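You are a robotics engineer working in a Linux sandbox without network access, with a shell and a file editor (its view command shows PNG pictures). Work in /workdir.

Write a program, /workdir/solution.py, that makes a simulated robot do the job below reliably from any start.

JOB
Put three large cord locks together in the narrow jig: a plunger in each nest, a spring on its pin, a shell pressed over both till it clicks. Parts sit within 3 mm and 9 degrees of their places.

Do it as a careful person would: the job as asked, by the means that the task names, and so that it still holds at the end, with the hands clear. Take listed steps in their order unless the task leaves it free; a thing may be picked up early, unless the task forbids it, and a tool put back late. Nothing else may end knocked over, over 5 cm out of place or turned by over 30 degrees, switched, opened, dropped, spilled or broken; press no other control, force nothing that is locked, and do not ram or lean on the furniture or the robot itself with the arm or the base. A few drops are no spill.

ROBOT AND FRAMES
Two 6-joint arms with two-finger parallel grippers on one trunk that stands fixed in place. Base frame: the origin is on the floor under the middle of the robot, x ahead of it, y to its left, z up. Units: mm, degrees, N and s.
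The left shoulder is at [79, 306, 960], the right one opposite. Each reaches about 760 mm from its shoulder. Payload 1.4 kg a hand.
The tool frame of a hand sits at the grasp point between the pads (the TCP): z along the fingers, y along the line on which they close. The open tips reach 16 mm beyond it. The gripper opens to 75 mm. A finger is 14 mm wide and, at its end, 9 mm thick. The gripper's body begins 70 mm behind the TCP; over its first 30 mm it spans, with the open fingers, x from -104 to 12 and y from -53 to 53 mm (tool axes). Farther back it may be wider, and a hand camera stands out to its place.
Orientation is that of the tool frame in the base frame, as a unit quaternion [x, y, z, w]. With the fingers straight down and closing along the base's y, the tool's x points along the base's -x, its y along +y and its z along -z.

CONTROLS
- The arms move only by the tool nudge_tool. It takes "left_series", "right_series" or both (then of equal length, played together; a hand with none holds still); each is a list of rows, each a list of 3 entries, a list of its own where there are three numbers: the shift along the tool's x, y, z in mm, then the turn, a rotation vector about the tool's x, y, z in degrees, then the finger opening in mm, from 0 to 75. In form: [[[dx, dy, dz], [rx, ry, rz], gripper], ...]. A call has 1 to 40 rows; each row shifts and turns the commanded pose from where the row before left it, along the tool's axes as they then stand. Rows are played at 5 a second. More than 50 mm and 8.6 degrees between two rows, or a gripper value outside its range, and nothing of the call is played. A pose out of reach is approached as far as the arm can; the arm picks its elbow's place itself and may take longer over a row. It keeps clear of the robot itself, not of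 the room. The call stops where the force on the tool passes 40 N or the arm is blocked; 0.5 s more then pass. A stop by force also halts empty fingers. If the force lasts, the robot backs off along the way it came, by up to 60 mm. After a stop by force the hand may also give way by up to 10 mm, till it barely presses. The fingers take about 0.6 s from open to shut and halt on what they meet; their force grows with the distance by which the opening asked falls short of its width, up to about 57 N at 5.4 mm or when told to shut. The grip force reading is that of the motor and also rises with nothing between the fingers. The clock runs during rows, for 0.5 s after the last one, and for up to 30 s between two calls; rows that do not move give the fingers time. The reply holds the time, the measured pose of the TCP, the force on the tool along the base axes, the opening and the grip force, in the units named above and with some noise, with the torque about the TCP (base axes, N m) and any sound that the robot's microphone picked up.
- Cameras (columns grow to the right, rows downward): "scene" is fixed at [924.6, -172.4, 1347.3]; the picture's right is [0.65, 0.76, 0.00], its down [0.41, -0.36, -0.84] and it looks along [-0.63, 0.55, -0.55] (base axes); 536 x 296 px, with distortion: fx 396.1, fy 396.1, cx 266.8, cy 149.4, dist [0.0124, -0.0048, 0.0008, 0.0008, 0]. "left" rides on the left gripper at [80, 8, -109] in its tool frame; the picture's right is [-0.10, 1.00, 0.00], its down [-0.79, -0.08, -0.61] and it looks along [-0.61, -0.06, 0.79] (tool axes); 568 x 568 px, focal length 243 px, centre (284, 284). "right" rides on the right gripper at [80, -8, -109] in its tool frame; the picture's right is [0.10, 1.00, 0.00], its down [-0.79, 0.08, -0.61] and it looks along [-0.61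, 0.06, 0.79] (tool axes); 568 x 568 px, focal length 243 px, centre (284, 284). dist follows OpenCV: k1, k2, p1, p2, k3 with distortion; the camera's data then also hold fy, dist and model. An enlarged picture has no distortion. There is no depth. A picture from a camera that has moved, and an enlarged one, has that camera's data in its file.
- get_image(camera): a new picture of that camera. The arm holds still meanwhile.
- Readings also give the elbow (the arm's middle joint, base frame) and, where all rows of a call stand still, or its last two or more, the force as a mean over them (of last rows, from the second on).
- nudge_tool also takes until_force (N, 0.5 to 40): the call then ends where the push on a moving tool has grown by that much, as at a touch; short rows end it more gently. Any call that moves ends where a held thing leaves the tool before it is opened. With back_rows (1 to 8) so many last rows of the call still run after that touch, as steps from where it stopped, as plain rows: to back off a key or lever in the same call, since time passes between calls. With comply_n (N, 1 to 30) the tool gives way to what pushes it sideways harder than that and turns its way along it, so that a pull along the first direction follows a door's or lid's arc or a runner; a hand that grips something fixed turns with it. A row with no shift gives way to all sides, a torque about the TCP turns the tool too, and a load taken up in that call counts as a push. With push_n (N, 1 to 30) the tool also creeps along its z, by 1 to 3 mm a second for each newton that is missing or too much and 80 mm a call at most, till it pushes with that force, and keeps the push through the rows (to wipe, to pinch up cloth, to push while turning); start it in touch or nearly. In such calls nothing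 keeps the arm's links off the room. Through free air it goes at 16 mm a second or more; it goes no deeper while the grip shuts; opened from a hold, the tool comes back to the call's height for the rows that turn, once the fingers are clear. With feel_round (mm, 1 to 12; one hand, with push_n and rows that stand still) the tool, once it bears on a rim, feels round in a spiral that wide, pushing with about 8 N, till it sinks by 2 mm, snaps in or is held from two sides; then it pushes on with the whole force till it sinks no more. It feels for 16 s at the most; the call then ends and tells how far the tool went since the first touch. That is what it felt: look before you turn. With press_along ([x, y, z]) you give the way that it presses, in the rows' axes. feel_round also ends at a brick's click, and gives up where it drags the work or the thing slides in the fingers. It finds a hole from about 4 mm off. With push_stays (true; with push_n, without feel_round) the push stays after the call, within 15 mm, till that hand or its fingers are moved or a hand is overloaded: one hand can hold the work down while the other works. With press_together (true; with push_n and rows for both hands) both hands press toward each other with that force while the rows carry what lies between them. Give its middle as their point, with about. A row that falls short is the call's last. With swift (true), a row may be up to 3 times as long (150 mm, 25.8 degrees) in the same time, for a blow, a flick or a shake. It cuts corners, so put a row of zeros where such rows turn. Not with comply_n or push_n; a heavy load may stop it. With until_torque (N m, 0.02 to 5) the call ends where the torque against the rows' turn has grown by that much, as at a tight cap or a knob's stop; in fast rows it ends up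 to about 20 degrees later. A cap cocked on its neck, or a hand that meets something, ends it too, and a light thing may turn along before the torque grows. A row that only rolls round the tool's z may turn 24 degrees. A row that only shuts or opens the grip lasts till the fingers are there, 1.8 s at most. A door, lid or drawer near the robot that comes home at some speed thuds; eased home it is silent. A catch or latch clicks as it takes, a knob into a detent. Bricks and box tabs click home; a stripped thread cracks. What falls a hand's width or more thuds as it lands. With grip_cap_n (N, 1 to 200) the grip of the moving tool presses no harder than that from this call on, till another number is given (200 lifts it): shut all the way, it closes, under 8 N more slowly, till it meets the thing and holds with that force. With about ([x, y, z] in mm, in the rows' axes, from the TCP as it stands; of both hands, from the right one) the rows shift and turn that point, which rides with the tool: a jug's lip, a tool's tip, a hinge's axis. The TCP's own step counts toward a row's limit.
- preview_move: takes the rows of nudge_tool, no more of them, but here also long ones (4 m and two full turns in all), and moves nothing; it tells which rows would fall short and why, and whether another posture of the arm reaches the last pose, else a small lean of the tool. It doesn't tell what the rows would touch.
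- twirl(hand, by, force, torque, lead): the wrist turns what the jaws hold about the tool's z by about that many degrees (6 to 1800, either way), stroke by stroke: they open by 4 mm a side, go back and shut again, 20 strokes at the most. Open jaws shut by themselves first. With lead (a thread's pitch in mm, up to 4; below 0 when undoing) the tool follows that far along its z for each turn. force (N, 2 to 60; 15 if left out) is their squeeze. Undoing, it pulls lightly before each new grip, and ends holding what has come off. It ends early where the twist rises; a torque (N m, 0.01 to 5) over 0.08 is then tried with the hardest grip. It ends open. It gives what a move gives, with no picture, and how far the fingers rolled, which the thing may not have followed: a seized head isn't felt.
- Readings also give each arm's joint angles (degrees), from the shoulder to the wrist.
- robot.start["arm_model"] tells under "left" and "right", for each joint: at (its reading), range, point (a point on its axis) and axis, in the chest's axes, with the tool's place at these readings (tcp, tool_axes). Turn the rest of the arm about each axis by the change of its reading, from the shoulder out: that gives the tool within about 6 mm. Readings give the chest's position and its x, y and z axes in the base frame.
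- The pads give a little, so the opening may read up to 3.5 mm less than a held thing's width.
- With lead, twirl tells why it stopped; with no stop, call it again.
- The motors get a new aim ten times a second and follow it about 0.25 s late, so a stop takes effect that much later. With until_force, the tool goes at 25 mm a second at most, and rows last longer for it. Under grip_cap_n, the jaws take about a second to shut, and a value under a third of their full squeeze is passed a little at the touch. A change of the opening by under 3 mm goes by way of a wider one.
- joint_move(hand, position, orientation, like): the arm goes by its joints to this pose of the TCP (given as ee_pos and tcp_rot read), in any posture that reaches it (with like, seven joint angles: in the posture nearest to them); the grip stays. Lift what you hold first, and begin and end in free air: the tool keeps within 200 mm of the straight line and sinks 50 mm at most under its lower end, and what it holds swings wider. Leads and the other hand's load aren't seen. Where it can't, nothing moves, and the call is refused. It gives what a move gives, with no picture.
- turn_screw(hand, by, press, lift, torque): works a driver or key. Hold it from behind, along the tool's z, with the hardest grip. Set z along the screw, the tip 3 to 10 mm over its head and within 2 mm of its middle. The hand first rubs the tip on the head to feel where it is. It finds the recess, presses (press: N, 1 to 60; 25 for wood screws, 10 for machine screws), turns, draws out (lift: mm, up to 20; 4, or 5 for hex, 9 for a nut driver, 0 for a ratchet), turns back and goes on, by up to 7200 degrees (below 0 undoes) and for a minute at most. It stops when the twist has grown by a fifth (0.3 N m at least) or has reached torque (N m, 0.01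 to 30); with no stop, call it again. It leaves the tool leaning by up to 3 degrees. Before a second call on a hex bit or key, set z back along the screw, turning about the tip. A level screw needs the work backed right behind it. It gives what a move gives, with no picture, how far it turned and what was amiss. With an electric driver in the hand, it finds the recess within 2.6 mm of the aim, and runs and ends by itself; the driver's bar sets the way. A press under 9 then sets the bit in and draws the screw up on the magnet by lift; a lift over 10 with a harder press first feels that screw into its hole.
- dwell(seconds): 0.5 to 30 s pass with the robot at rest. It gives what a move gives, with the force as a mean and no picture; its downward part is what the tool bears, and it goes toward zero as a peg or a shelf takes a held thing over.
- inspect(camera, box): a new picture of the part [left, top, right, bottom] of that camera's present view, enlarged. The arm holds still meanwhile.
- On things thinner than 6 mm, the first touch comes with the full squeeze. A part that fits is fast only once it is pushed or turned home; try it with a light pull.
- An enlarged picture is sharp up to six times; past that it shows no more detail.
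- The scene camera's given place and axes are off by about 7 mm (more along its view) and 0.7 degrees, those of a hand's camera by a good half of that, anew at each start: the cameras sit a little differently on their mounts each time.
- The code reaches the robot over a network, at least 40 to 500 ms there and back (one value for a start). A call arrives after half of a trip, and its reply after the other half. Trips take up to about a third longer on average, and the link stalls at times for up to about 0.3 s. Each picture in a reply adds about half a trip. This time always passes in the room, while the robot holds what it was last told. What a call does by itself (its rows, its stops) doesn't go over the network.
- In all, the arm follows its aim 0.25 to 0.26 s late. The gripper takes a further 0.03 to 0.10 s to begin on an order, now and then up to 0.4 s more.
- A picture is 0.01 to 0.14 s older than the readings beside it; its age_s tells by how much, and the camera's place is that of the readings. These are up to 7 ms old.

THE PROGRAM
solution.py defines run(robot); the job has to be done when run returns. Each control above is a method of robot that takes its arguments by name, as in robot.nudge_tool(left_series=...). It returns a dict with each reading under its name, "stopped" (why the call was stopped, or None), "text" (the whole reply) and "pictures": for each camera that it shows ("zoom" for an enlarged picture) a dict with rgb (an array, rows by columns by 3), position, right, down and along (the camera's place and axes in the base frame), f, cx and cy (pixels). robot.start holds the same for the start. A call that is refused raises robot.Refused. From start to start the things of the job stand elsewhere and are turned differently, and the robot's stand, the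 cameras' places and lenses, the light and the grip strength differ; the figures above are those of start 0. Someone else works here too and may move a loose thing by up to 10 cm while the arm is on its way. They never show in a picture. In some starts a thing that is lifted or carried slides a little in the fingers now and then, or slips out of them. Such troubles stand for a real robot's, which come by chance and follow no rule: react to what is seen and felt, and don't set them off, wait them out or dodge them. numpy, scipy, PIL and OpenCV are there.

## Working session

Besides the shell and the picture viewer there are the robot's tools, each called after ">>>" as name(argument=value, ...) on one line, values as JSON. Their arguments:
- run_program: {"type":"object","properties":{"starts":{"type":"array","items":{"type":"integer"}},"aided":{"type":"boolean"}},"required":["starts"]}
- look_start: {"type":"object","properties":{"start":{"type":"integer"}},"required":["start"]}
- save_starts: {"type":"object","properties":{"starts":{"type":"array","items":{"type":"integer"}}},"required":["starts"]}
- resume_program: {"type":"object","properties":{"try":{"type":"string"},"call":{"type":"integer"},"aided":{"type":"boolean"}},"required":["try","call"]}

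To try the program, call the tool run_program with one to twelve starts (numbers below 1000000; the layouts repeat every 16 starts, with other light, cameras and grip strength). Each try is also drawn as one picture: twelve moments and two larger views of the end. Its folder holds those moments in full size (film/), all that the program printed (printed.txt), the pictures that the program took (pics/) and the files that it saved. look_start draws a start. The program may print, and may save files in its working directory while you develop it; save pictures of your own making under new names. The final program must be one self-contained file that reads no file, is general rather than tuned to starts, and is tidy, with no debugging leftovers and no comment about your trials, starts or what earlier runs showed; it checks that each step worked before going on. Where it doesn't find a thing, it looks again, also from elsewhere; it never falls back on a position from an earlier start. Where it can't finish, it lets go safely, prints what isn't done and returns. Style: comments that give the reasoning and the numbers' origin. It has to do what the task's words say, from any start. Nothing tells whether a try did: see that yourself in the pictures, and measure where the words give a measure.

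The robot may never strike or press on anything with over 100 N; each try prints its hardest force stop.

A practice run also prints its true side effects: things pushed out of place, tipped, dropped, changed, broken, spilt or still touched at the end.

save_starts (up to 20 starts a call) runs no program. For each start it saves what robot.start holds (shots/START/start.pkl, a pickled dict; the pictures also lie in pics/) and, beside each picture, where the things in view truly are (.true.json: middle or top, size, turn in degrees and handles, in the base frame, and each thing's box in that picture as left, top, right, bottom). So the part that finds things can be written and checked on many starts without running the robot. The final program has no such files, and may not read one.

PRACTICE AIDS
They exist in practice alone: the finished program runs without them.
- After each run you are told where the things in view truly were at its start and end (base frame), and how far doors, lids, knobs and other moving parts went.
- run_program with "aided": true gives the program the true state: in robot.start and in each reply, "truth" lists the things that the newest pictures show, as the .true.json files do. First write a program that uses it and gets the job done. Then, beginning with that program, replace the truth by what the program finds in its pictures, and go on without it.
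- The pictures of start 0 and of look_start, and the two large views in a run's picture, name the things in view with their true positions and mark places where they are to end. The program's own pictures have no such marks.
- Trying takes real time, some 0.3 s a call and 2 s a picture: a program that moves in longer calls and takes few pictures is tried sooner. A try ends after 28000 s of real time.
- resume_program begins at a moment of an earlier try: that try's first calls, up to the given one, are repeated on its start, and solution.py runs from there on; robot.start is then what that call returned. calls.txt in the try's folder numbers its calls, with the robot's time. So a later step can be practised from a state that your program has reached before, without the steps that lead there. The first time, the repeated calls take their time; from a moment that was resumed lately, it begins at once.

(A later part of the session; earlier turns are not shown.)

```bash
cd /workdir/dev; ls; wc -l p*.py; cat mk.sh; cat e20.py
```

```text
bench.pkl
c1.pkl
c2.pkl
c4.pkl
c5.pkl
c7.pkl
cal1.py
cal2.py
cal3.py
cal4.py
cal5.py
cal6.py
cal7.py
dump.py
e1.py
e10.py
e11.py
e12.py
e13.py
e2.py
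e20.py
e21.py
e22.py
e23.py
e24.py
e25.py
e3.py
e30.py
e31.py
e32.py
e4.py
e4b.py
e4base.py
e5.py
e6.py
e7.py
e8.py
e9.py
ed.py
env.py
gp_022_start0.pkl
gp_022_start8.pkl
ins.py
jigs.pkl
lg.sh
lib0.py
mk.sh
mont.py
mv_014.pkl
mv_015_start0.pkl
mv_015_start1.pkl
o0.txt
o8.txt
old
old2
old3
old4
old5
p1_geom.py
p2_shape.py
p3_models.py
p4_fit.py
p5_kin.py
p6_arm.py
p7_space.py
p8_find.py
p90_plan.py
p91_bench.py
p92_job.py
prof
rp.py
slack.pkl
slim_022_start0.pkl
slim_022_start8.pkl
snap.py
t1.py
t10.py
t11.py
t12.py
t13.py
t14.py
t2.py
t20.py
t21.py
t22.py
t23.py
t24.py
t3.py
t30.py
t31.py
t32.py
t33.py
t34.py
t35.py
t36.py
t4.py
t40.py
t41.py
t42.py
t43.py
t44.py
t45.py
t46.py
t47.py
t48.py
t49.py
t5.py
t50.py
t51.py
t6.py
t60.py
t61.py
t62.py
t63.py
t64.py
t65.py
t66.py
t67.py
t68.py
t69.py
t69m.py
t7.py
t70.py
t71.py
t72.py
t73.py
t74.py
t75.py
t76.py
t8.py
t9.py
tools.py
truth.pkl
u1.py
u2.py
u2s.py
u3.py
u4.py
u5.py
u6.py
u7.py
u8.py
u9.py
v1.py
v2.py
v3.py
v4.py
v5.py
v6.py
v7.py
v8.py
vw_014.pkl
vw_015_start0.pkl
vw_015_start1.pkl
worlds.pkl
ws.py
wz.py
x_bot.py
x_bot_down.py
x_exp.py
x_rec.py
    93 p1_geom.py
    91 p2_shape.py
   213 p3_models.py
   373 p4_fit.py
    96 p5_kin.py
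   335 p6_arm.py
   141 p7_space.py
   246 p8_find.py
   288 p90_plan.py
   350 p91_bench.py
   451 p92_job.py
  2677 total
#!/bin/bash
# usage: mk.sh eN.py  -> experiment build ; mk.sh -> final build
cd /workdir/dev
if [ -n "$1" ]; then cat p[0-9]*_*.py x_rec.py x_exp.py "$@" > ../solution.py; else cat p[0-9]*_*.py > ../solution.py; fi
python -m py_compile ../solution.py
class _Enough(BaseException): pass
def limited(job, seconds, setbacks):
    real = Job.advance
    def adv(s):
        if _R[0].t > seconds or sum(s.setbacks.values()) > setbacks: print('LIMIT'); _b.print('LIMIT'); raise _Enough()
        return real(s)
    Job.advance = adv
    try: job.work()
    except _Enough: pass
    job.finish()
    import resource
    print('END', _R[0].n, _R[0].t); _b.print('calls', _R[0].n, 'time', _R[0].t, 'setbacks', dict(job.setbacks), 'MB', resource.getrusage(0).ru_maxrss // 1024, 'cpu', round(_time.process_time()))
def run(robot, old=None):
    limited(begin(robot, old), 2300, 12)
```

```bash
cd /workdir/dev; cat p92_job.py
```

```text
# ----------------------------------------------------------------------------
# Taking and placing.
# ----------------------------------------------------------------------------
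# Where a part pauses on its way down: mm over its place, and how far its lower end may be off there
# (x, y, z in mm, then degrees). Just before it enters, the limits are about half of what the chamfers
# take up. Once it is in, only its height counts. No step is long enough to press hard if it is blocked.
ANY = np.inf
STAGES = {
    PLUNGER: [(10.0, (1.5, 1.2, 1.5, 2.0, 2.5, 2.0)), (1.0, (3.0, 3.0, 3.2, 8, 8, 8))],
    SPRING: [(12.3, (1.2, 1.2, 1.5, 3.0, 3.0, ANY)), (SPRING.drop, (2.5, 2.5, 2.0, 12, 12, ANY))],
    SHELL: [(27.4, (1.5, 1.2, 1.5, 2.0, 2.5, 1.5)), (19.0, (2.5, 2.0, 2.5, 4, 4, 3)),
            (11.5, (ANY, ANY, 2.0, ANY, ANY, ANY)), (4.0, (ANY, ANY, 3.0, ANY, ANY, ANY))],
}
# Where to try, in mm outward and sideways. A spring finds its pin from 1.3 mm off; a shell finds its
# plunger from 0.9 mm across the jig and 2.5 mm along it. A blocked hand gives way outward by itself.
SEARCH = (0, 0), (-0.7, 0), (0.7, 0), (0, 0), (0, -1.2), (0, 1.2), (-1.6, 0), (1.6, 0)
# A shell clicks at 4 to 8 N.
PUSHES = 10, 16, 22


def lowest(T, shape):
    return apply(T, shape.corners)[:, 2].min()


def highest(T, shape):
    return apply(T, shape.corners)[:, 2].max()


class Job:
    def __init__(self, robot):
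        self.bench = Bench(robot)
        self.order = [(kind, nest) for nest in NESTS for kind in KINDS]
        self.setbacks = collections.Counter()    # by nest
        self.nest = self.planner = None       # of the present step
        self.arm = self.held = None           # the arm at work, and the part in its hand
        self.hold = None                      # where a standing spring was when the fingers shut on it
        self.offers = 0                       # how often that part has been brought to its nest
        self.failed = []                      # grasps that came to nothing: the arm and the tool's pose

    # --- Guiding the hand by eye --------------------------------------------
    def expect(self, body, shaken):
        """Allow for how a body may have moved since the last look."""
        if body is self.held and self.hold is not None:
            # Between the fingers too little of it shows to tell its tilt. It only slides along itself.
            cov = spread(0.05, 0.1)
            cov[:3, :3] += np.outer(self.hold[:3, 2], self.hold[:3, 2]) * 2 ** 2
            body.reset(self.hold @ shift(0, 0, miss(self.hold, body.local)[2]), cov)
        elif body is self.held:
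            # It may slide and turn between the pads, but hardly any other way.
            body.loosen(np.array([0.4, 0.03, 0.4]) * (1 + shaken), np.array([0.1, 1.5, 0.1]) * (1 + shaken))
        else:
            body.loosen([0.15, 0.15, 0.03], [0.3, 0.3, 0.01 if body.kind is SPRING else 0.5])

    def watch(self, bodies, shaken=False):
        """Look with the hand's camera and the scene camera, and fit the hand and these bodies anew.

        Returns the hand's view. `shaken` allows for a carry since the last look.
        """
        bench, arm, held = self.bench, self.arm, self.held
        if held and arm.empty:
            raise Mishap(f'the {held.kind.name} is no longer in the hand')
        middle = np.mean([apply(arm.tool.T, FINGER_TIP * Z)] + [b.T[:3, 3] for b in bodies], 0)
        own, scene = views = arm.look(middle, 45), bench.scene.look(middle, 40)
        for body in bodies:
            self.expect(body, shaken)
        seen = bench.locate(arm, views, 2 + 2 * shaken, bodies)
        if held in bodies and (support := seen[own, held] or 0) < 0.7:
            share, T = seek_in_plane(views, held.kind, held.T, arm.tool.T, 10, 48,
                                     [t for t in bench.things if t is not held])
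            # Against the white leaflet a spring shows poorly wherever it is thought to be.
            if share > max(support + 0.2 * (held.kind is SPRING), 0.6):
                held.reset(inv(arm.tool.T) @ T, spread([1, 0.3, 1], [1, 3, 1]))
                if self.hold is not None and (np.abs(miss(self.hold, held.local)) > (3, 3, 9, 15, 15, ANY)).any():
                    self.hold = None
                self.expect(held, False)
                seen = bench.locate(arm, views, 0, bodies)
        for body in bodies:
            results = [seen[view, body] for view in views]
            if not any(results) and (body is held or results != [None, None]):
                bench.unsure |= {body.nest} - {None}
                raise Mishap(f'the {body.kind.name} is not where it should be')
        return own

    def approach(self, goal, point, axes, stages, leeway, look):
        """Bring a point of the hand down in stages to goal(height), and check it by eye at each.

        At the first stage it tries till it is within a leeway across the arm's plane. If it is out of
        bounds at a later one, it goes back up and returns False.
        """
        arm, key = self.arm, stages[:3][-1][0]

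        def aim(height):
            return arm.raked(goal(key), point, height - key) if height > key else goal(height)

        def within(height, limits):
            frame = pose(axes(), apply(aim(height), point))
            actual = arm.tool.T @ inv(aim(height)) @ frame
            if height < top:
                # What has come down a little too far was at least not blocked.
                actual[2, 3] = max(actual[2, 3], frame[2, 3])
            return np.abs(miss(frame, actual) / limits).max() < 1

        top, limits = stages[0]
        for attempt in range(8):
            arm.land(aim(top), point, leeway + (attempt == 0))
            look(0)
            # The joints' jitter is of the order of the limits, so these widen a little with each try.
            more = 1 + 0.12 * attempt
            if within(top, more * np.array(limits)) and abs(arm.aside(aim(top), point)) < more * leeway:
                break
        else:
            raise Mishap('the hand did not get to its place')
        for stage, (height, limits) in enumerate(stages[1:], 1):
            arm.descend(lambda above: aim(height + above), point)
            look(stage)
            if not within(height, limits):
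                arm.rise(top - height)
                return False
        return True

    def hover(self, tool, least):
        """Travel to at least so high over a pose, and as high as it takes to be 8 mm clear of all."""
        bench, arm = self.bench, self.arm
        tools = np.array([shift(0, 0, least + more) @ tool for more in range(0, 50, 5)])
        clear = bench.space().hand(tools, hand_balls(round(arm.opening))).min(0)
        goal = tools[np.where([arm.solve(T)[1] > 2 * DEG for T in tools], clear, -99).argmax()]
        way = gap(goal, arm.tool.T)
        if norm(way[:2]) > 10 or not -10 < way[2] < 15 or norm(way[3:]) > 10 * DEG:
            bench.travel(arm, arm.joints(goal))
            bench.fix(arm)

    # --- Taking ---------------------------------------------------------------
    def grudge(self, arm, part, tools):
        """Further costs for grasps: where one has failed, other parts and other grasps go first."""
        costs = np.zeros(len(tools))
        for other, T in self.failed:
            if norm(apply(T, FINGER_TIP * Z) - part.T[:3, 3]) < 25:
                costs += 1 + 3 * (other is arm) * ((tools[:, :3, :3] * T[:3, :3]).sum((1, 2)) > 1 + 2 * np.cos(20 * DEG))
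        return costs

    def confirm(self, part):
        """Identify a loose part anew, from close by and from two sides."""
        bench, arm = self.bench, self.arm
        bench.track()
        views = arm.look(part.T[:3, 3], 55), bench.scene.look(part.T[:3, 3], 40)
        bench.locate(arm, views, 4)
        arm.sync()
        shown = [p.n / max(p.whole, 1) for p in (Probe(view, part, bench.things, 2, 3.0) for view in views)]
        if max(shown) < 0.4:
            # So little of it can only tell whether it is still as it was.
            part.reset(part.T, lying_spread(part.kind, part.T[:3, :3], 1.5, 4))
            if max(support or 0 for support in observe([(view, part, 2) for view in views], bench.things)) < 0.7:
                raise Mishap(f'the {part.kind.name} is hidden from both cameras')
            return part
        bench.parts.remove(part)
        found = identify(views[::1 if shown[0] > 0.7 * shown[1] else -1], part.T[:3, 3],
                         [SPRING] if part.kind is SPRING else [PLUNGER, SHELL], bench.levels, bench.things, part)
        if found is None:
            bench.ghosts.append(part)
            bench.stale = True
            raise Mishap(f'the {part.kind.name} does not lie where it was seen')
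        bench.parts.append(found)
        observe([(view, found, 0) for view in views], bench.things)
        return found

    def reach_for(self, grasp):
        """Bring the open hand over a part. Returns how far the fingertips are to go below its top."""
        part, self.arm = grasp.part, grasp.arm
        self.bench.introduce(self.arm)
        tool = part.T @ grasp.grip
        space = self.bench.space(without=[part], nest=part.nest)
        for play in (6.0, 4.5, grasp.play) if grasp.stroke is None else [grasp.play]:
            self.arm.opening = min(grasp.span + 2 * play, 75)
            if (space.hand(tool[None], hand_balls(grasp.span, play))[:, 0]
                    >= np.minimum(space.hand(tool[None], hand_balls(grasp.span, grasp.play))[:, 0], 4) - 0.01).all():
                break
        depth = highest(part.T, part.shape) - lowest(tool, finger_shape(self.arm.opening)) + 1.5
        self.hover(tool, depth + 20)
        return depth

    def fetch(self, kind, nest):
        """Take up a part for this step: a loose one, or the one that does not sit right in the nest."""
        bench, part = self.bench, self.bench.seated(kind, nest)
        if not part and not any(p.doubt < 5 for p in bench.loose(kind)):
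            bench.review(8)
            if bench.unsure:
                return
        parts = [part] if part else bench.loose(kind)
        if not parts:
            raise Mishap(f'no {kind.name} was found')
        self.planner = Planner(bench, kind, nest)
        if not part and self.planner.last.min() > 3 * REGRASP and (blocker := self.planner.blocker()):
            # This one is taken first, if only to be set down elsewhere.
            parts, kind = [blocker], blocker.kind
            self.planner = Planner(bench, kind, nest, parts)
        grasp = self.planner.grasp(parts, self.grudge)
        if grasp is None:
            bench.stale = True
            raise Mishap(f'no way was found to take a {kind.name}')
        attempt = grasp.arm, grasp.part.T @ grasp.grip
        try:
            self.reach_for(grasp)
            if not part:
                part = self.confirm(grasp.part)
                plan = self.planner.grasp([part], self.grudge) if part.kind is kind and not bench.stale else None
                if plan is None or plan.cost > grasp.cost + 2 + 8 * (len(parts) == 1):
                    return
                grasp = plan
            self.take(grasp)
        except Mishap:
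            self.failed.append(attempt)
            bench.unsure |= {grasp.part.nest} - {None}
            raise

    def take(self, grasp):
        arm, part, kind = grasp.arm, grasp.part, grasp.part.kind
        depth = self.reach_for(grasp)

        def goal(height):
            return shift(0, 0, height) @ part.T @ grasp.grip

        # The pads have 10 mm to catch the part with; a spring is only 5 wide.
        slack, play = 1.8 if kind is SPRING else 2.2, (arm.opening - grasp.span) / 2
        stages = [(depth + 2, (2.5, max(play - 2, 1), 2.5, 4, 5, 4)), (0, (slack, 1.8, 2.0, 3, 4, 3))]
        if not any(self.approach(goal, 12 * Z, lambda: goal(0)[:3, :3], stages, min(0.3 * play, 1.0),
                                 lambda stage: self.watch([part])) for _ in range(4)):
            raise Mishap(f'the fingers did not get round the {kind.name}')
        if grasp.stroke is not None:
            self.bench.stale = True
            # A millimetre too deep makes 3 to 4 N.
            arm.slide(Z * (goal(0)[2, 3] - arm.tool.T[2, 3] - 1))
            arm.slide(grasp.stroke)
            arm.rise(20)
            return
        before = inv(arm.tool.T) @ part.T
        arm.grip(0)
        if arm.empty or arm.width > (grasp.span if grasp.rough else grasp.width) + 1.5:
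            raise Mishap(f'the grip is not as wide as the {kind.name}')
        # The pads centre the part and square it up.
        if arm.width < grasp.width + 1.5:
            across = before[:3, :3] @ grasp.axis
            before = pose(swing(across, Y * np.sign(across[1])) @ before[:3, :3], before[:3, 3])
        before[1, 3] = 0
        self.hold = before if kind is SPRING and abs(part.T[2, 2]) > 0.5 and not grasp.rough else None
        part.parent, self.held, self.offers = arm.tool, part, 0
        part.reset(before, spread([1.0, 0.2, 1.0], [1.0, 3.0, 1.0]) * (9 if grasp.rough else 1))
        if kind is SHELL and part.nest is not None and (
                part.clicked or miss(self.bench.seat(kind, part.nest), part.T)[2] < 4):
            self.press()
        else:
            part.nest, part.home = None, False
            arm.rise(depth + 12)
            self.watch([part], True)

    # --- Placing --------------------------------------------------------------
    def deliver(self):
        """Put the held part in its nest. If that cannot be done with this hold, set it down for another."""
        wanted = (self.held.kind, self.nest) in self.next_steps() and self.nest not in self.bench.unsure
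        self.offers += 1
        if self.offers > 6:
            self.put_away()
            return
        target, final = self.planner.target(self.arm, self.held, 0 if wanted and self.offers <= 3 else np.inf)
        if final:
            self.insert(target)
        else:
            self.set_down(target)

    def lower(self, place, stages, leeway, below=()):
        """Carry the held part to place() and bring it down there in stages.

        If it comes to rest on the way, the eyes may be a little off: the next tries are round about.
        """
        bench, arm, part, first = self.bench, self.arm, self.held, self.held.local

        def goal(height):
            return shift(offset + height * Z) @ place() @ inv(part.local)

        def look(stage):
            # In the plunger's notch a spring is too well hidden to be fitted.
            view = self.watch([part] * (part.kind is not SPRING) if stage else [*below, part], stage is None)
            if norm(miss(first, part.local)[3:]) > 9:
                raise Mishap(f'the {part.kind.name} has turned in the fingers')
            if part.kind is SHELL and below and not stage:
                if spring_shows(view, below[0], [t for t in bench.things if t is not below[0]]) is False:
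                    bench.unsure.add(self.nest)
                    raise Mishap('the spring is not on its pin')

        offset = np.zeros(3)
        self.hover(goal(0), stages[0][0] + 14)
        look(None)
        out = unit((place()[:3, 3] - arm.chain.points[0]) * [1, 1, 0])
        if part.kind is not SPRING:
            out = bench.jig.T[:3, 1] * np.copysign(1, bench.jig.T[:3, 1] @ out)
        for outward, sideways in SEARCH:
            offset = outward * out + sideways * np.cross(Z, out)
            foot = apply(inv(goal(0)), place()[:3, 3] + offset - part.kind.height(place()[:3, :3]) * Z)
            if self.approach(goal, foot, lambda: bench.jig.T[:3, :3], stages, leeway, look):
                return
        raise Mishap(f'the {part.kind.name} did not go in')

    def insert(self, target):
        bench, part, kind, nest = self.bench, self.held, self.held.kind, self.nest
        twin = inv(bench.seat(kind, nest)) @ target
        bench.served.add((kind, nest))
        self.lower(lambda: bench.seat(kind, nest) @ twin, STAGES[kind], 0.45,
                   [] if kind is PLUNGER else [bench.seated(PLUNGER, nest)])
        part.nest = nest
        if kind is SHELL:
            self.press()
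        else:
            self.let_go()
            bench.examine(nest, self.arm)

    def press(self):
        """Push the held shell down, harder step by step till it clicks, and let go."""
        arm, shell = self.arm, self.held
        arm.sounds.clear()
        arm.slide(-Z * max(miss(self.bench.seat(SHELL, shell.nest), shell.T)[2] - 1.5, 0))
        push = 0
        for harder in PUSHES:
            if not shell.clicked and arm.load < PUSHES[-1] or not push:
                arm.bear_down(push, harder)
                push = harder
                shell.clicked |= any(word in sound for sound in arm.sounds for word in ('snap', 'click'))
        arm.bear_down(push, 0)
        self.let_go()
        self.bench.examine(shell.nest, arm)

    def set_down(self, target):
        part = self.held
        self.lower(lambda: target, [(5.0, (8, 8, 2.0, 3, 3, ANY))], 5.0)
        self.arm.slide(-Z * (lowest(part.T, part.shape) - TABLE - 0.3))
        self.let_go()
        self.confirm(part)

    def put_away(self):
        """Set down by touch what the hand holds, as it is, on the nearest free spot."""
        bench, arm = self.bench, self.arm
        base, tip = arm.chain.points[0], apply(arm.tool.T, FINGER_TIP * Z)
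        tools = []
        for spot in bench.free_spots():
            turn = screw(Z, tip, heading(spot - base) - heading(tip - base))
            tools.append(shift(spot + 6 * Z - tip) @ turn @ arm.tool.T)
        tools = np.array(tools)
        costs = tool_costs(arm, tools, round(arm.width + 1), bench.space(), bench.scene.node.T[:3, 3], 1.0)
        self.hover(tools[costs.argmin()], 40)
        while arm.load < TOUCH and lowest(arm.tool.T, finger_shape(arm.width)) > TABLE + 4:
            arm.slide(-2.5 * Z)
        self.let_go()
        bench.stale = True

    def let_go(self):
        arm, part = self.arm, self.held
        T = part.T
        self.bench.unsure |= {part.nest} - {None}
        part.parent = self.held = None
        part.reset(T, spread(1, 3))
        arm.grip(arm.width + 9)
        arm.rise(highest(T, part.shape) - lowest(arm.tool.T, finger_shape(arm.width)) + 14)

    # --- The whole job --------------------------------------------------------
    def recover(self):
        """Get the hand into free air after a mishap, and find out whether it still holds its part."""
        bench, arm, part = self.bench, self.arm, self.held
        if arm is None:
            return
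        if part and part.nest is not None:
            self.let_go()
        elif not part and not arm.empty:
            arm.grip(arm.width + 6)
        arm.rise(max(TABLE + 60 - lowest(arm.tool.T, finger_shape(arm.width)), 0) + 15 * (part is not None))
        if self.held and arm.empty:
            bench.parts.remove(part)
            bench.unsure |= bench.nests_near(part.T[:3, 3], 30)
            bench.stale, self.held = True, None
        elif self.held:
            self.offers += 1
            if self.offers <= 6:
                bench.fix(arm)
                self.watch([part], True)

    def undone(self):
        return [step for step in self.order if not (self.bench.seated(*step) and self.bench.seated(*step).home)]

    def next_steps(self):
        """The first open step of each nest, in order. A nest that keeps giving trouble waits, then is given up."""
        firsts = {}
        for kind, nest in self.undone():
            firsts.setdefault(nest, (kind, nest))
        return sorted((step for step in firsts.values() if self.setbacks[step[1]] < 20),
                      key=lambda step: self.setbacks[step[1]] // 5)

    def advance(self):
        """Do the next thing that is due. Returns False if there is none."""
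        bench = self.bench
        if bench.leaflet is None:
            if self.setbacks[None] >= 3:
                return False
            bench.survey()
            self.order = best_order(bench)
        elif self.held:
            self.deliver()
        elif bench.unsure:
            bench.examine(min(bench.unsure))
        elif bench.stale:
            bench.review(4)
        elif self.next_steps():
            kind, self.nest = self.next_steps()[0]
            self.fetch(kind, self.nest)
        else:
            return False
        return True

    def work(self):
        troubled = checked = False
        for _ in range(200):
            try:
                if troubled:
                    self.recover()
                troubled = False
                if not self.advance():
                    if checked:
                        return
                    self.bench.stale = checked = True
            except Exception as trouble:
                print('Setback:', trouble)
                troubled = True
                self.setbacks[self.nest] += 1
                if sum(self.setbacks.values()) > 60:
                    return

    def finish(self):
        """Leave both hands empty and out of the way, and tell what is not done."""
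        for step in (self.recover, lambda: self.held and self.put_away(), self.bench.park):
            try:
                step()
            except Exception as trouble:
                print('While clearing away:', trouble)
        for kind, nest in self.undone():
            print(f'Not done: the {kind.name} of nest {nest + 1}.')
        if not self.undone():
            print('All three cord locks are put together.')


def run(robot):
    job = Job(robot)
    job.work()
    job.finish()
```

```bash
cd /workdir/dev; cat p6_arm.py
```

```text
# ----------------------------------------------------------------------------
# Cameras and arms.
# ----------------------------------------------------------------------------
class Mishap(Exception):
    """A step has not worked: look again and try anew."""


# Half of each joint's backlash, which the readings do not show, and how far its motor lags behind
# its aim through friction. Both are from small moves to and fro in front of the jig.
BACKLASH = np.array([0.145, 0.07, 0.01, 0.02, 0.065, 0.04]) * DEG
FRICTION = np.array([0.06, 0.33, 0.12, 0.55, 0.35, 0.45]) * DEG
# The base and the last two joints move the tool out of the arm's plane.
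SIDEWAYS = np.array([True, False, False, False, True, True])
# The base joint comes slowly to its angle from so far, so that its backlash ends up on a known side.
RUN_UP = np.array([0.5, 0, 0, 0, 0, 0]) * DEG
# A hand that pitches by so much for each mm that it comes down keeps shoulder, elbow and wrist all
# turning one way. Otherwise one of them sticks, and the tool strays by up to 3 mm.
RAKE = 0.2 * DEG
# N mm per radian that a joint's motor gives for lagging behind its aim, from presses on the jig.
STIFFNESS = np.array([250, 420, 280, 22, 20, 20]) * 1e3
# With the elbow straighter than this, a millimetre more of reach takes over a degree.
STRETCHED = 20 * DEG
# A load of so many N is a touch: the force reading's noise is under 1 N.
TOUCH = 3.5
LINK_BALL = np.r_[box(28, 28, 28), 48 * np.eye(3), -48 * np.eye(3)]


class Camera:
    def __init__(self, robot, name, node):
        self.robot, self.name, self.node = robot, name, node
        self.whole = View(robot.start['pictures'][name], node)
        self.blockers = []

    def look(self, point=None, radius=0.0):
        """A new picture, enlarged till it just holds a ball round the point."""
        size = self.whole.size
        zoom = 0 if point is None else min(size.min() / (2 * radius * self.whole.scale(point)), 6)
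        if zoom < 1.15:
            return View(self.robot.get_image(camera=self.name)['pictures'][self.name], self.node, self.blockers)
        half = size / zoom / 2
        middle = np.clip(self.whole.project(point), half, size - half)
        return View(self.enlarged(np.r_[middle - half, middle + half].round()), self.node, self.blockers)

    def enlarged(self, frame):
        return self.robot.inspect(camera=self.name, box=[int(v) for v in frame])['pictures']['zoom']

    def scan(self, points, fineness):
        """Enlarged pictures, joined into one, that show these points at up to so many pixels per mm."""
        size, uv = self.whole.size, self.whole.project(points)
        tile = np.round(size / np.clip(fineness / self.whole.scale(points.mean(0)), 1.5, 6))
        # Neighbours overlap by two pixels, as the whole picture is slightly distorted.
        cells = np.unique((uv - uv.min(0)) // (tile - 2), axis=0)
        corners = np.unique(np.clip(np.floor(uv.min(0)) + cells * (tile - 2), 0, size - tile), axis=0)
        pictures = [self.enlarged(np.r_[corner, corner + tile]) for corner in corners]
        first = pictures[0]
        places = np.round([[first['cx'] - p['cx'], first['cy'] - p['cy']] for p in pictures]).astype(int)
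        places -= places.min(0)
        height, width = first['rgb'].shape[:2]
        rgb = np.empty((*(places.max(0)[::-1] + (height, width)), 3), np.uint8)
        rgb[:] = np.median(np.concatenate([p['rgb'][::8, ::8] for p in pictures]), (0, 1))
        done = np.zeros(rgb.shape[:2], bool)
        for (u, v), p in zip(places, pictures):
            # Each picture has its own exposure: match it to the earlier ones where they overlap.
            window = np.s_[v:v + height, u:u + width]
            shared = done[window]
            gain = (rgb[window][shared].sum(0) + 1e3) / (p['rgb'][shared].sum(0) + 1e3)
            rgb[window], done[window] = np.minimum(p['rgb'] * gain, 255), True
        return View(dict(first, rgb=rgb, cx=first['cx'] + places[0, 0], cy=first['cy'] + places[0, 1]),
                    self.node, self.blockers)


class ReadingError:
    """Learns how the tool's true pose differs from its reading: a Gaussian process.

    The sizes come from comparing readings with pictures of the jig: most of the error is a
    constant offset of each joint, a little changes with posture, and half a millimetre
    holds only till the arm has moved on by a few centimetres.
    """

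    def __init__(self, chain):
        self.chain, self.places, self.infos, self.pulls = chain, [], [], []
        self.solver = None

    def place(self, q, travel):
        T, J = self.chain.forward(q), self.chain.jacobian(q)
        turn_only, frame, tool = J.copy(), np.eye(6), np.kron(np.eye(2), T[:3, :3])
        turn_only[:3], frame[:3, 3:] = 0, -skew(T[:3, 3] - [500, 0, TABLE])
        steady = np.c_[J * 1.6 * DEG, turn_only * 0.5 * DEG, frame @ spread(10, 0.7) ** 0.5,
                       tool @ spread(1.5, 0.15) ** 0.5]
        return q, travel, steady, np.c_[J * 0.045 * DEG, spread(0.33, 0.02) ** 0.5]

    @staticmethod
    def kernel(a, b):
        (qa, sa, fa, ga), (qb, sb, fb, gb) = ([np.array(v) for v in zip(*p)] for p in (a, b))
        alike = np.exp(-0.5 * ((qa[:, None] - qb[None]) ** 2).sum(2) / (32 * DEG) ** 2)
        recent = np.exp(-np.abs(sa[:, None] - sb[None]) / 25)
        return (np.vstack(fa) @ np.vstack(fb).T + np.kron(alike, spread(0.9, 0.28))
                + np.kron(recent, np.ones((6, 6))) * (np.vstack(ga) @ np.vstack(gb).T))

    def add(self, q, travel, info, pull):
        if self.places and travel - self.places[-1][1] < 0.5:
            self.infos[-1], self.pulls[-1] = self.infos[-1] + info, self.pulls[-1] + pull
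        else:
            # The first fixes are wide pictures of the jig and stay; of the rest the oldest go.
            for series, item in ((self.places, self.place(q, travel)), (self.infos, info), (self.pulls, pull)):
                series[:] = series[:8] + series[8:][-50:] + [item]
        self.solver = None

    def predict(self, q, travel):
        here = [self.place(q, travel)]
        prior = self.kernel(here, here)
        if not self.places:
            return np.zeros(6), prior
        if self.solver is None:
            info = block_diag(*self.infos)
            self.solver = np.linalg.solve(np.eye(len(info)) + info @ self.kernel(self.places, self.places),
                                          np.c_[np.concatenate(self.pulls), info])
        k = self.kernel(here, self.places)
        cov = prior - k @ self.solver[:, 1:] @ k.T
        return k @ self.solver[:, 0], (cov + cov.T) / 2 + spread(0.1, 0.02)


class Arm:
    """One arm. `tool` is the node of its true pose; the camera and the fingers hang on it."""

    def __init__(self, robot, hand):
        self.robot, self.hand, self.chain = robot, hand, Chain(robot.start, hand)
        self.error = ReadingError(self.chain)
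        self.read = read_pose(robot.start, hand)
        self.travel, self.way = 0.0, np.ones(6)          # each joint's last sense of turning
        self.idle = np.zeros(6, bool)                    # joints whose aims rest amid their slack
        self.width = self.opening = min(robot.start[hand + '_width'], 75)
        self.given_mount = inv(self.read) @ View(robot.start['pictures'][hand]).read
        self.tool = Node(self.read)
        self.body = Node(np.eye(4), hand_shape(self.width), parent=self.tool)
        self.mount = Node(self.given_mount, parent=self.tool)
        self.camera = Camera(robot, hand, Node(np.eye(4), parent=self.mount))
        self.cross_checked = False                       # the last fit had the fingers from both cameras
        self.limbs = Node(np.eye(4))
        # The upward force read after a descent in free air, and what the hand now bears beyond it.
        self.friction, self.load, self.bent = 2.5, 0.0, False
        self.sounds, self.lookouts = [], []
        self.sync(self.read)
        # The joint angles round which the present command holds the arm, and their variance (mm2).
        self.rest, self.doubt, self.lead = self.q, 9.0, 0

    def sync(self, reading=None):
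        """Learn from any fit of the tool since the last reading, and take a new one."""
        tool, read = self.tool, self.read
        if reading is not None:
            motors = self.chain.inverse(reading)[0]
            q = motors - self.way * BACKLASH
            if self.idle[0]:
                q[0] = np.clip(self.q[0], motors[0] - BACKLASH[0], motors[0] + BACKLASH[0])
            read = self.chain.forward(q)
        if tool.cov is not tool.prior_cov and not self.bent:
            after, before = np.linalg.inv(tool.cov), np.linalg.inv(tool.prior_cov)
            self.error.add(self.q, self.travel, after - before,
                           after @ gap(tool.local, self.read) - before @ gap(tool.prior, self.read))
        mount, lens = self.mount, self.camera.node
        mount.reset(*((mount.local, mount.cov + lens.prior_cov * 0.02) if self.cross_checked
                      else (mount.prior, mount.prior_cov)))
        lens.reset(lens.prior, lens.prior_cov)
        self.cross_checked = False
        moved = gap(read, self.read)
        self.travel += max(norm(moved[:3]) + 60 * norm(moved[3:]) - 0.4, 0)
        self.read, self.q = read, self.chain.inverse(read)[0]
        self.offset, cov = self.error.predict(self.q, self.travel)
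        # Under a load the arm bends unread, by about 2 mm for 15 N. Nothing is learned from that.
        self.bent = self.load > TOUCH
        tool.reset(nudged(read, self.offset), cov + self.bent * spread(0.13 * self.load, 0.03 * self.load))
        self.limbs.shape = Shape()
        bones = self.chain.skeleton(self.q)
        for a, b in zip(bones, bones[1:]):
            self.limbs.shape.solid(np.r_[a + LINK_BALL, b + LINK_BALL], edges=False)

    def calibrate(self):
        """Find the camera's true place on the hand from how it sees the fingers, open and nearly shut."""
        camera = Node(self.given_mount, cov=spread(4, 0.5))
        wide = View(self.robot.start['pictures'][self.hand], camera), Node(np.eye(4), finger_shape(75))
        fit([wide], blurs=(6, 4, 2, 1), step=3, seek=10)
        self.mount.reset(camera.T, None)
        self.grip(14)
        view = self.look(self.tool.T[:3, 3], 36)
        view.cam, view.blockers = camera, []
        fit([wide, (view, Node(np.eye(4), finger_shape(self.width)))], blurs=(4, 2, 1, 1), step=3, seek=3)
        # That leaves the camera's distance from the fingers open by 2 mm, till the scene camera has helped.
        # On top of it, each picture of the jig is off by about 0.6 mm that way.
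        sight = np.r_[unit(FINGER_TIP * Z - camera.T[:3, 3]), 0, 0, 0]
        ahead = np.kron(np.eye(2), camera.T[:3, :3].T) @ sight
        self.mount.reset(camera.T, spread(0.01, 0.001) + np.outer(sight, sight) * 2 ** 2)
        self.camera.node.reset(np.eye(4), spread(0.01, 0.001) + np.outer(ahead, ahead) * 0.6 ** 2)

    def look(self, point=None, radius=0.0):
        view = self.camera.look(point, radius)
        self.sync(view.read @ inv(self.given_mount))
        return view

    def solve(self, goal):
        """The joint readings at which the tool truly has this pose, and how far they are from a limit."""
        q = self.chain.inverse(nudged(goal, -self.offset))[0]
        far = norm(gap(goal, self.tool.T)[:3])
        q, room = self.chain.inverse(nudged(goal, -self.error.predict(q, self.travel + far)[0]))
        return q, min(room, q[2] - STRETCHED)

    def joints(self, goal):
        q, room = self.solve(goal)
        if room < 0:
            raise Mishap(f'the {self.hand} arm does not reach there')
        return q

    def follow(self, path, touch=False, push=None):
        """Go through joint angles, one a row. With `touch` the hand may come to bear on something.

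        A joint that turns back has its friction and backlash taken up at once, so that all start together.
        A sideways joint that is not needed is aimed at the middle of them, where the aim's jitter
        does not move it. With `push`, one number a row, the aims lead further by what makes the tool
        push straight down so hard.
        """
        def aim():
            return self.chain.forward(self.rest + self.way * ~self.idle * (FRICTION + BACKLASH) + self.lead)

        last, rows, first, farthest = aim(), [], self.rest, self.rest
        self.idle = SIDEWAYS & (np.abs(np.array(path) - first).max(0) < 0.02 * DEG)
        for k, q in enumerate(path):
            self.way = np.where((farthest - q) * self.way > 0.03 * DEG, -self.way, self.way)
            farthest = np.where((q - farthest) * self.way > 0, q, farthest)
            self.rest = q
            self.lead = 0 if push is None else -push[k] * self.chain.jacobian(q)[2] / STIFFNESS
            step = gap(aim(), last)
            pieces = int(max(norm(step[:3]) / 48, norm(step[3:]) / (8.4 * DEG))) + 1
            for _ in range(pieces):
                new = nudged(last, step / pieces)
                row, last = inv(last) @ new, new
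                rows.append([row[:3, 3].tolist(), (rotvec(row[:3, :3]) / DEG).tolist(), self.opening])
        rows.append([[0, 0, 0], [0, 0, 0], self.opening])
        for k in range(0, len(rows), 40):
            reply = self.robot.nudge_tool(**{self.hand + '_series': rows[k:k + 40]})
            self.sounds.append(str(reply.get('heard')))
            self.width, self.force = reply[self.hand + '_width'], np.array(reply[self.hand + '_ft_force'])
            self.load = max(self.force[2] - self.friction, 0) * touch
            self.body.shape = hand_shape(self.width)
            self.sync(read_pose(reply, self.hand))
            if reply['stopped']:
                # After a stop the command is the reading.
                self.rest, self.lead, self.doubt = self.q - self.way * ~self.idle * FRICTION, 0, 9.0
                raise Mishap(f"the {self.hand} arm was stopped: {reply['stopped']}")
        far = norm(self.chain.jacobian(self.q)[:3] @ (self.rest - first))
        if far > 0.01 and push is None and not self.bent:
            # The arm stops at random within 0.5 mm of where the command holds it: average that out.
            self.doubt += 0.2 ** 2 + (0.03 * far) ** 2
            gain = self.doubt / (self.doubt + 0.5 ** 2)
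            self.rest = self.rest + (self.q - self.rest) * [gain * (not self.idle[0]), gain, gain, gain, 1, 1]
            self.doubt *= 1 - gain

    def line(self, start, end, pace):
        """Joint angles that take the tool straight from one set to another, `pace` mm a row."""
        a, b = self.chain.forward(start), self.chain.forward(end)
        step = gap(b, a)
        # This is for fine work: nothing checks the way for obstacles.
        if norm(step[:2]) > 40 or norm(step[3:]) > 25 * DEG:
            raise Mishap(f'the {self.hand} hand is too far from where it should be')
        count = int(max(norm(step[:3]) / pace, norm(step[3:]) / (6 * DEG))) + 1
        return list(self.chain.inverse(np.array([nudged(a, step * (k + 1) / count) for k in range(count)]))[0])

    def raked(self, tool, point, height):
        """The pose from which the hand comes down by a height to `tool`. `point`, in the tool's frame, goes straight."""
        axis = self.chain.jacobian(self.chain.inverse(tool)[0])[3:, 1]
        return shift(0, 0, height) @ screw(axis, apply(tool, point), -RAKE * height) @ tool

    def spare(self, q, point, kept):
        """Joint angles that put a point of the hand where q does, as far as they can without the joints `kept`."""
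        target = apply(self.chain.forward(q), point)
        first = q = np.where(kept, self.rest, q)
        ways = np.array([[1, 0, 0, 0, 0, 0], [0, 1, 0, -1, 0, 0], [0, 0, 1, -1, 0, 0]]).T[:, int(kept[0]):]
        for _ in range(2):
            T, J = self.chain.forward(q), self.chain.jacobian(q)
            moves = (J[:3] - skew(T[:3, :3] @ point) @ J[3:]) @ ways
            q = q + ways @ np.linalg.lstsq(moves, target - apply(T, point), rcond=None)[0]
        if np.abs(q - first).max() > 8 * DEG:
            raise Mishap(f'the {self.hand} hand is turned too far from how it should be')
        return q

    def aside(self, goal, point):
        """How far a point of the hand is from its goal across the arm's plane, which a descent does not mend."""
        return (apply(self.tool.T, point) - apply(goal, point)) @ self.chain.jacobian(self.q)[3:, 1]

    def land(self, goal, point, leeway):
        """Come down on a pose in free air, always in the same way, till the readings are within a leeway."""
        for attempt in range(8):
            q = self.joints(goal)
            # The last two joints are too sticky for small turns.
            q = self.spare(q, point, (np.arange(6) > 3) & (np.abs(q - self.rest) < 0.9 * DEG))
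            tool = self.chain.forward(q)
            path = self.chain.inverse(np.array([self.raked(tool, point, h) for h in (8, 8, 8, 5.4, 2.7, 0)]))[0]
            path -= np.outer([1, 1, 0.5, 0, 0, 0], RUN_UP)
            self.follow([*self.line(self.rest, path[0], 8), *path[1:]])
            self.friction += 0.5 * (self.force[2] - self.friction)
            if (abs(self.aside(goal, point)) < leeway * (1 + 0.1 * attempt)
                    and norm(apply(self.tool.T, point) - apply(goal, point)) < 1 + leeway):
                return

    def descend(self, goal, point):
        """Go on down to a pose, in the arm's plane. What is amiss in that plane is mended in the first row."""
        q = self.spare(self.joints(goal(0)), point, SIDEWAYS)
        height = (apply(self.chain.forward(self.rest), point) - apply(self.chain.forward(q), point))[2]
        heights = np.linspace(height, 0, int(abs(height) / 2.5) + 2)[1:]
        self.follow([self.spare(self.joints(goal(h)), point, SIDEWAYS) for h in heights], True)

    def rise(self, height):
        """Straight up, as far as the arm reaches."""
        steps = np.linspace(0, height, int(height / 4) + 2)[1:]
        path, room = self.chain.inverse(np.array([shift(0, 0, s) @ self.chain.forward(self.rest) for s in steps]))
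        self.follow([self.rest, *path[np.cumprod(room > 0) > 0]])

    def slide(self, way, pace=2.0):
        """Move straight and slowly by a shift, maybe against something."""
        end = self.chain.inverse(shift(way) @ self.chain.forward(self.rest))[0]
        self.follow(self.line(self.rest, end, pace), True)

    def bear_down(self, start, end):
        """Change the downward push from one force to another, by up to 3 N a row, and hold it briefly."""
        push = np.r_[np.linspace(start, end, int(abs(end - start) / 3) + 2)[1:], end]
        self.follow([self.rest] * len(push), True, push)

    @property
    def empty(self):
        """Fingers that hold something stay at least 2 mm wider than they are asked to."""
        return self.width < self.opening + 0.8

    def grip(self, opening):
        self.opening = float(np.clip(opening, 0, 75))
        self.follow([self.rest] * 3, True)
```

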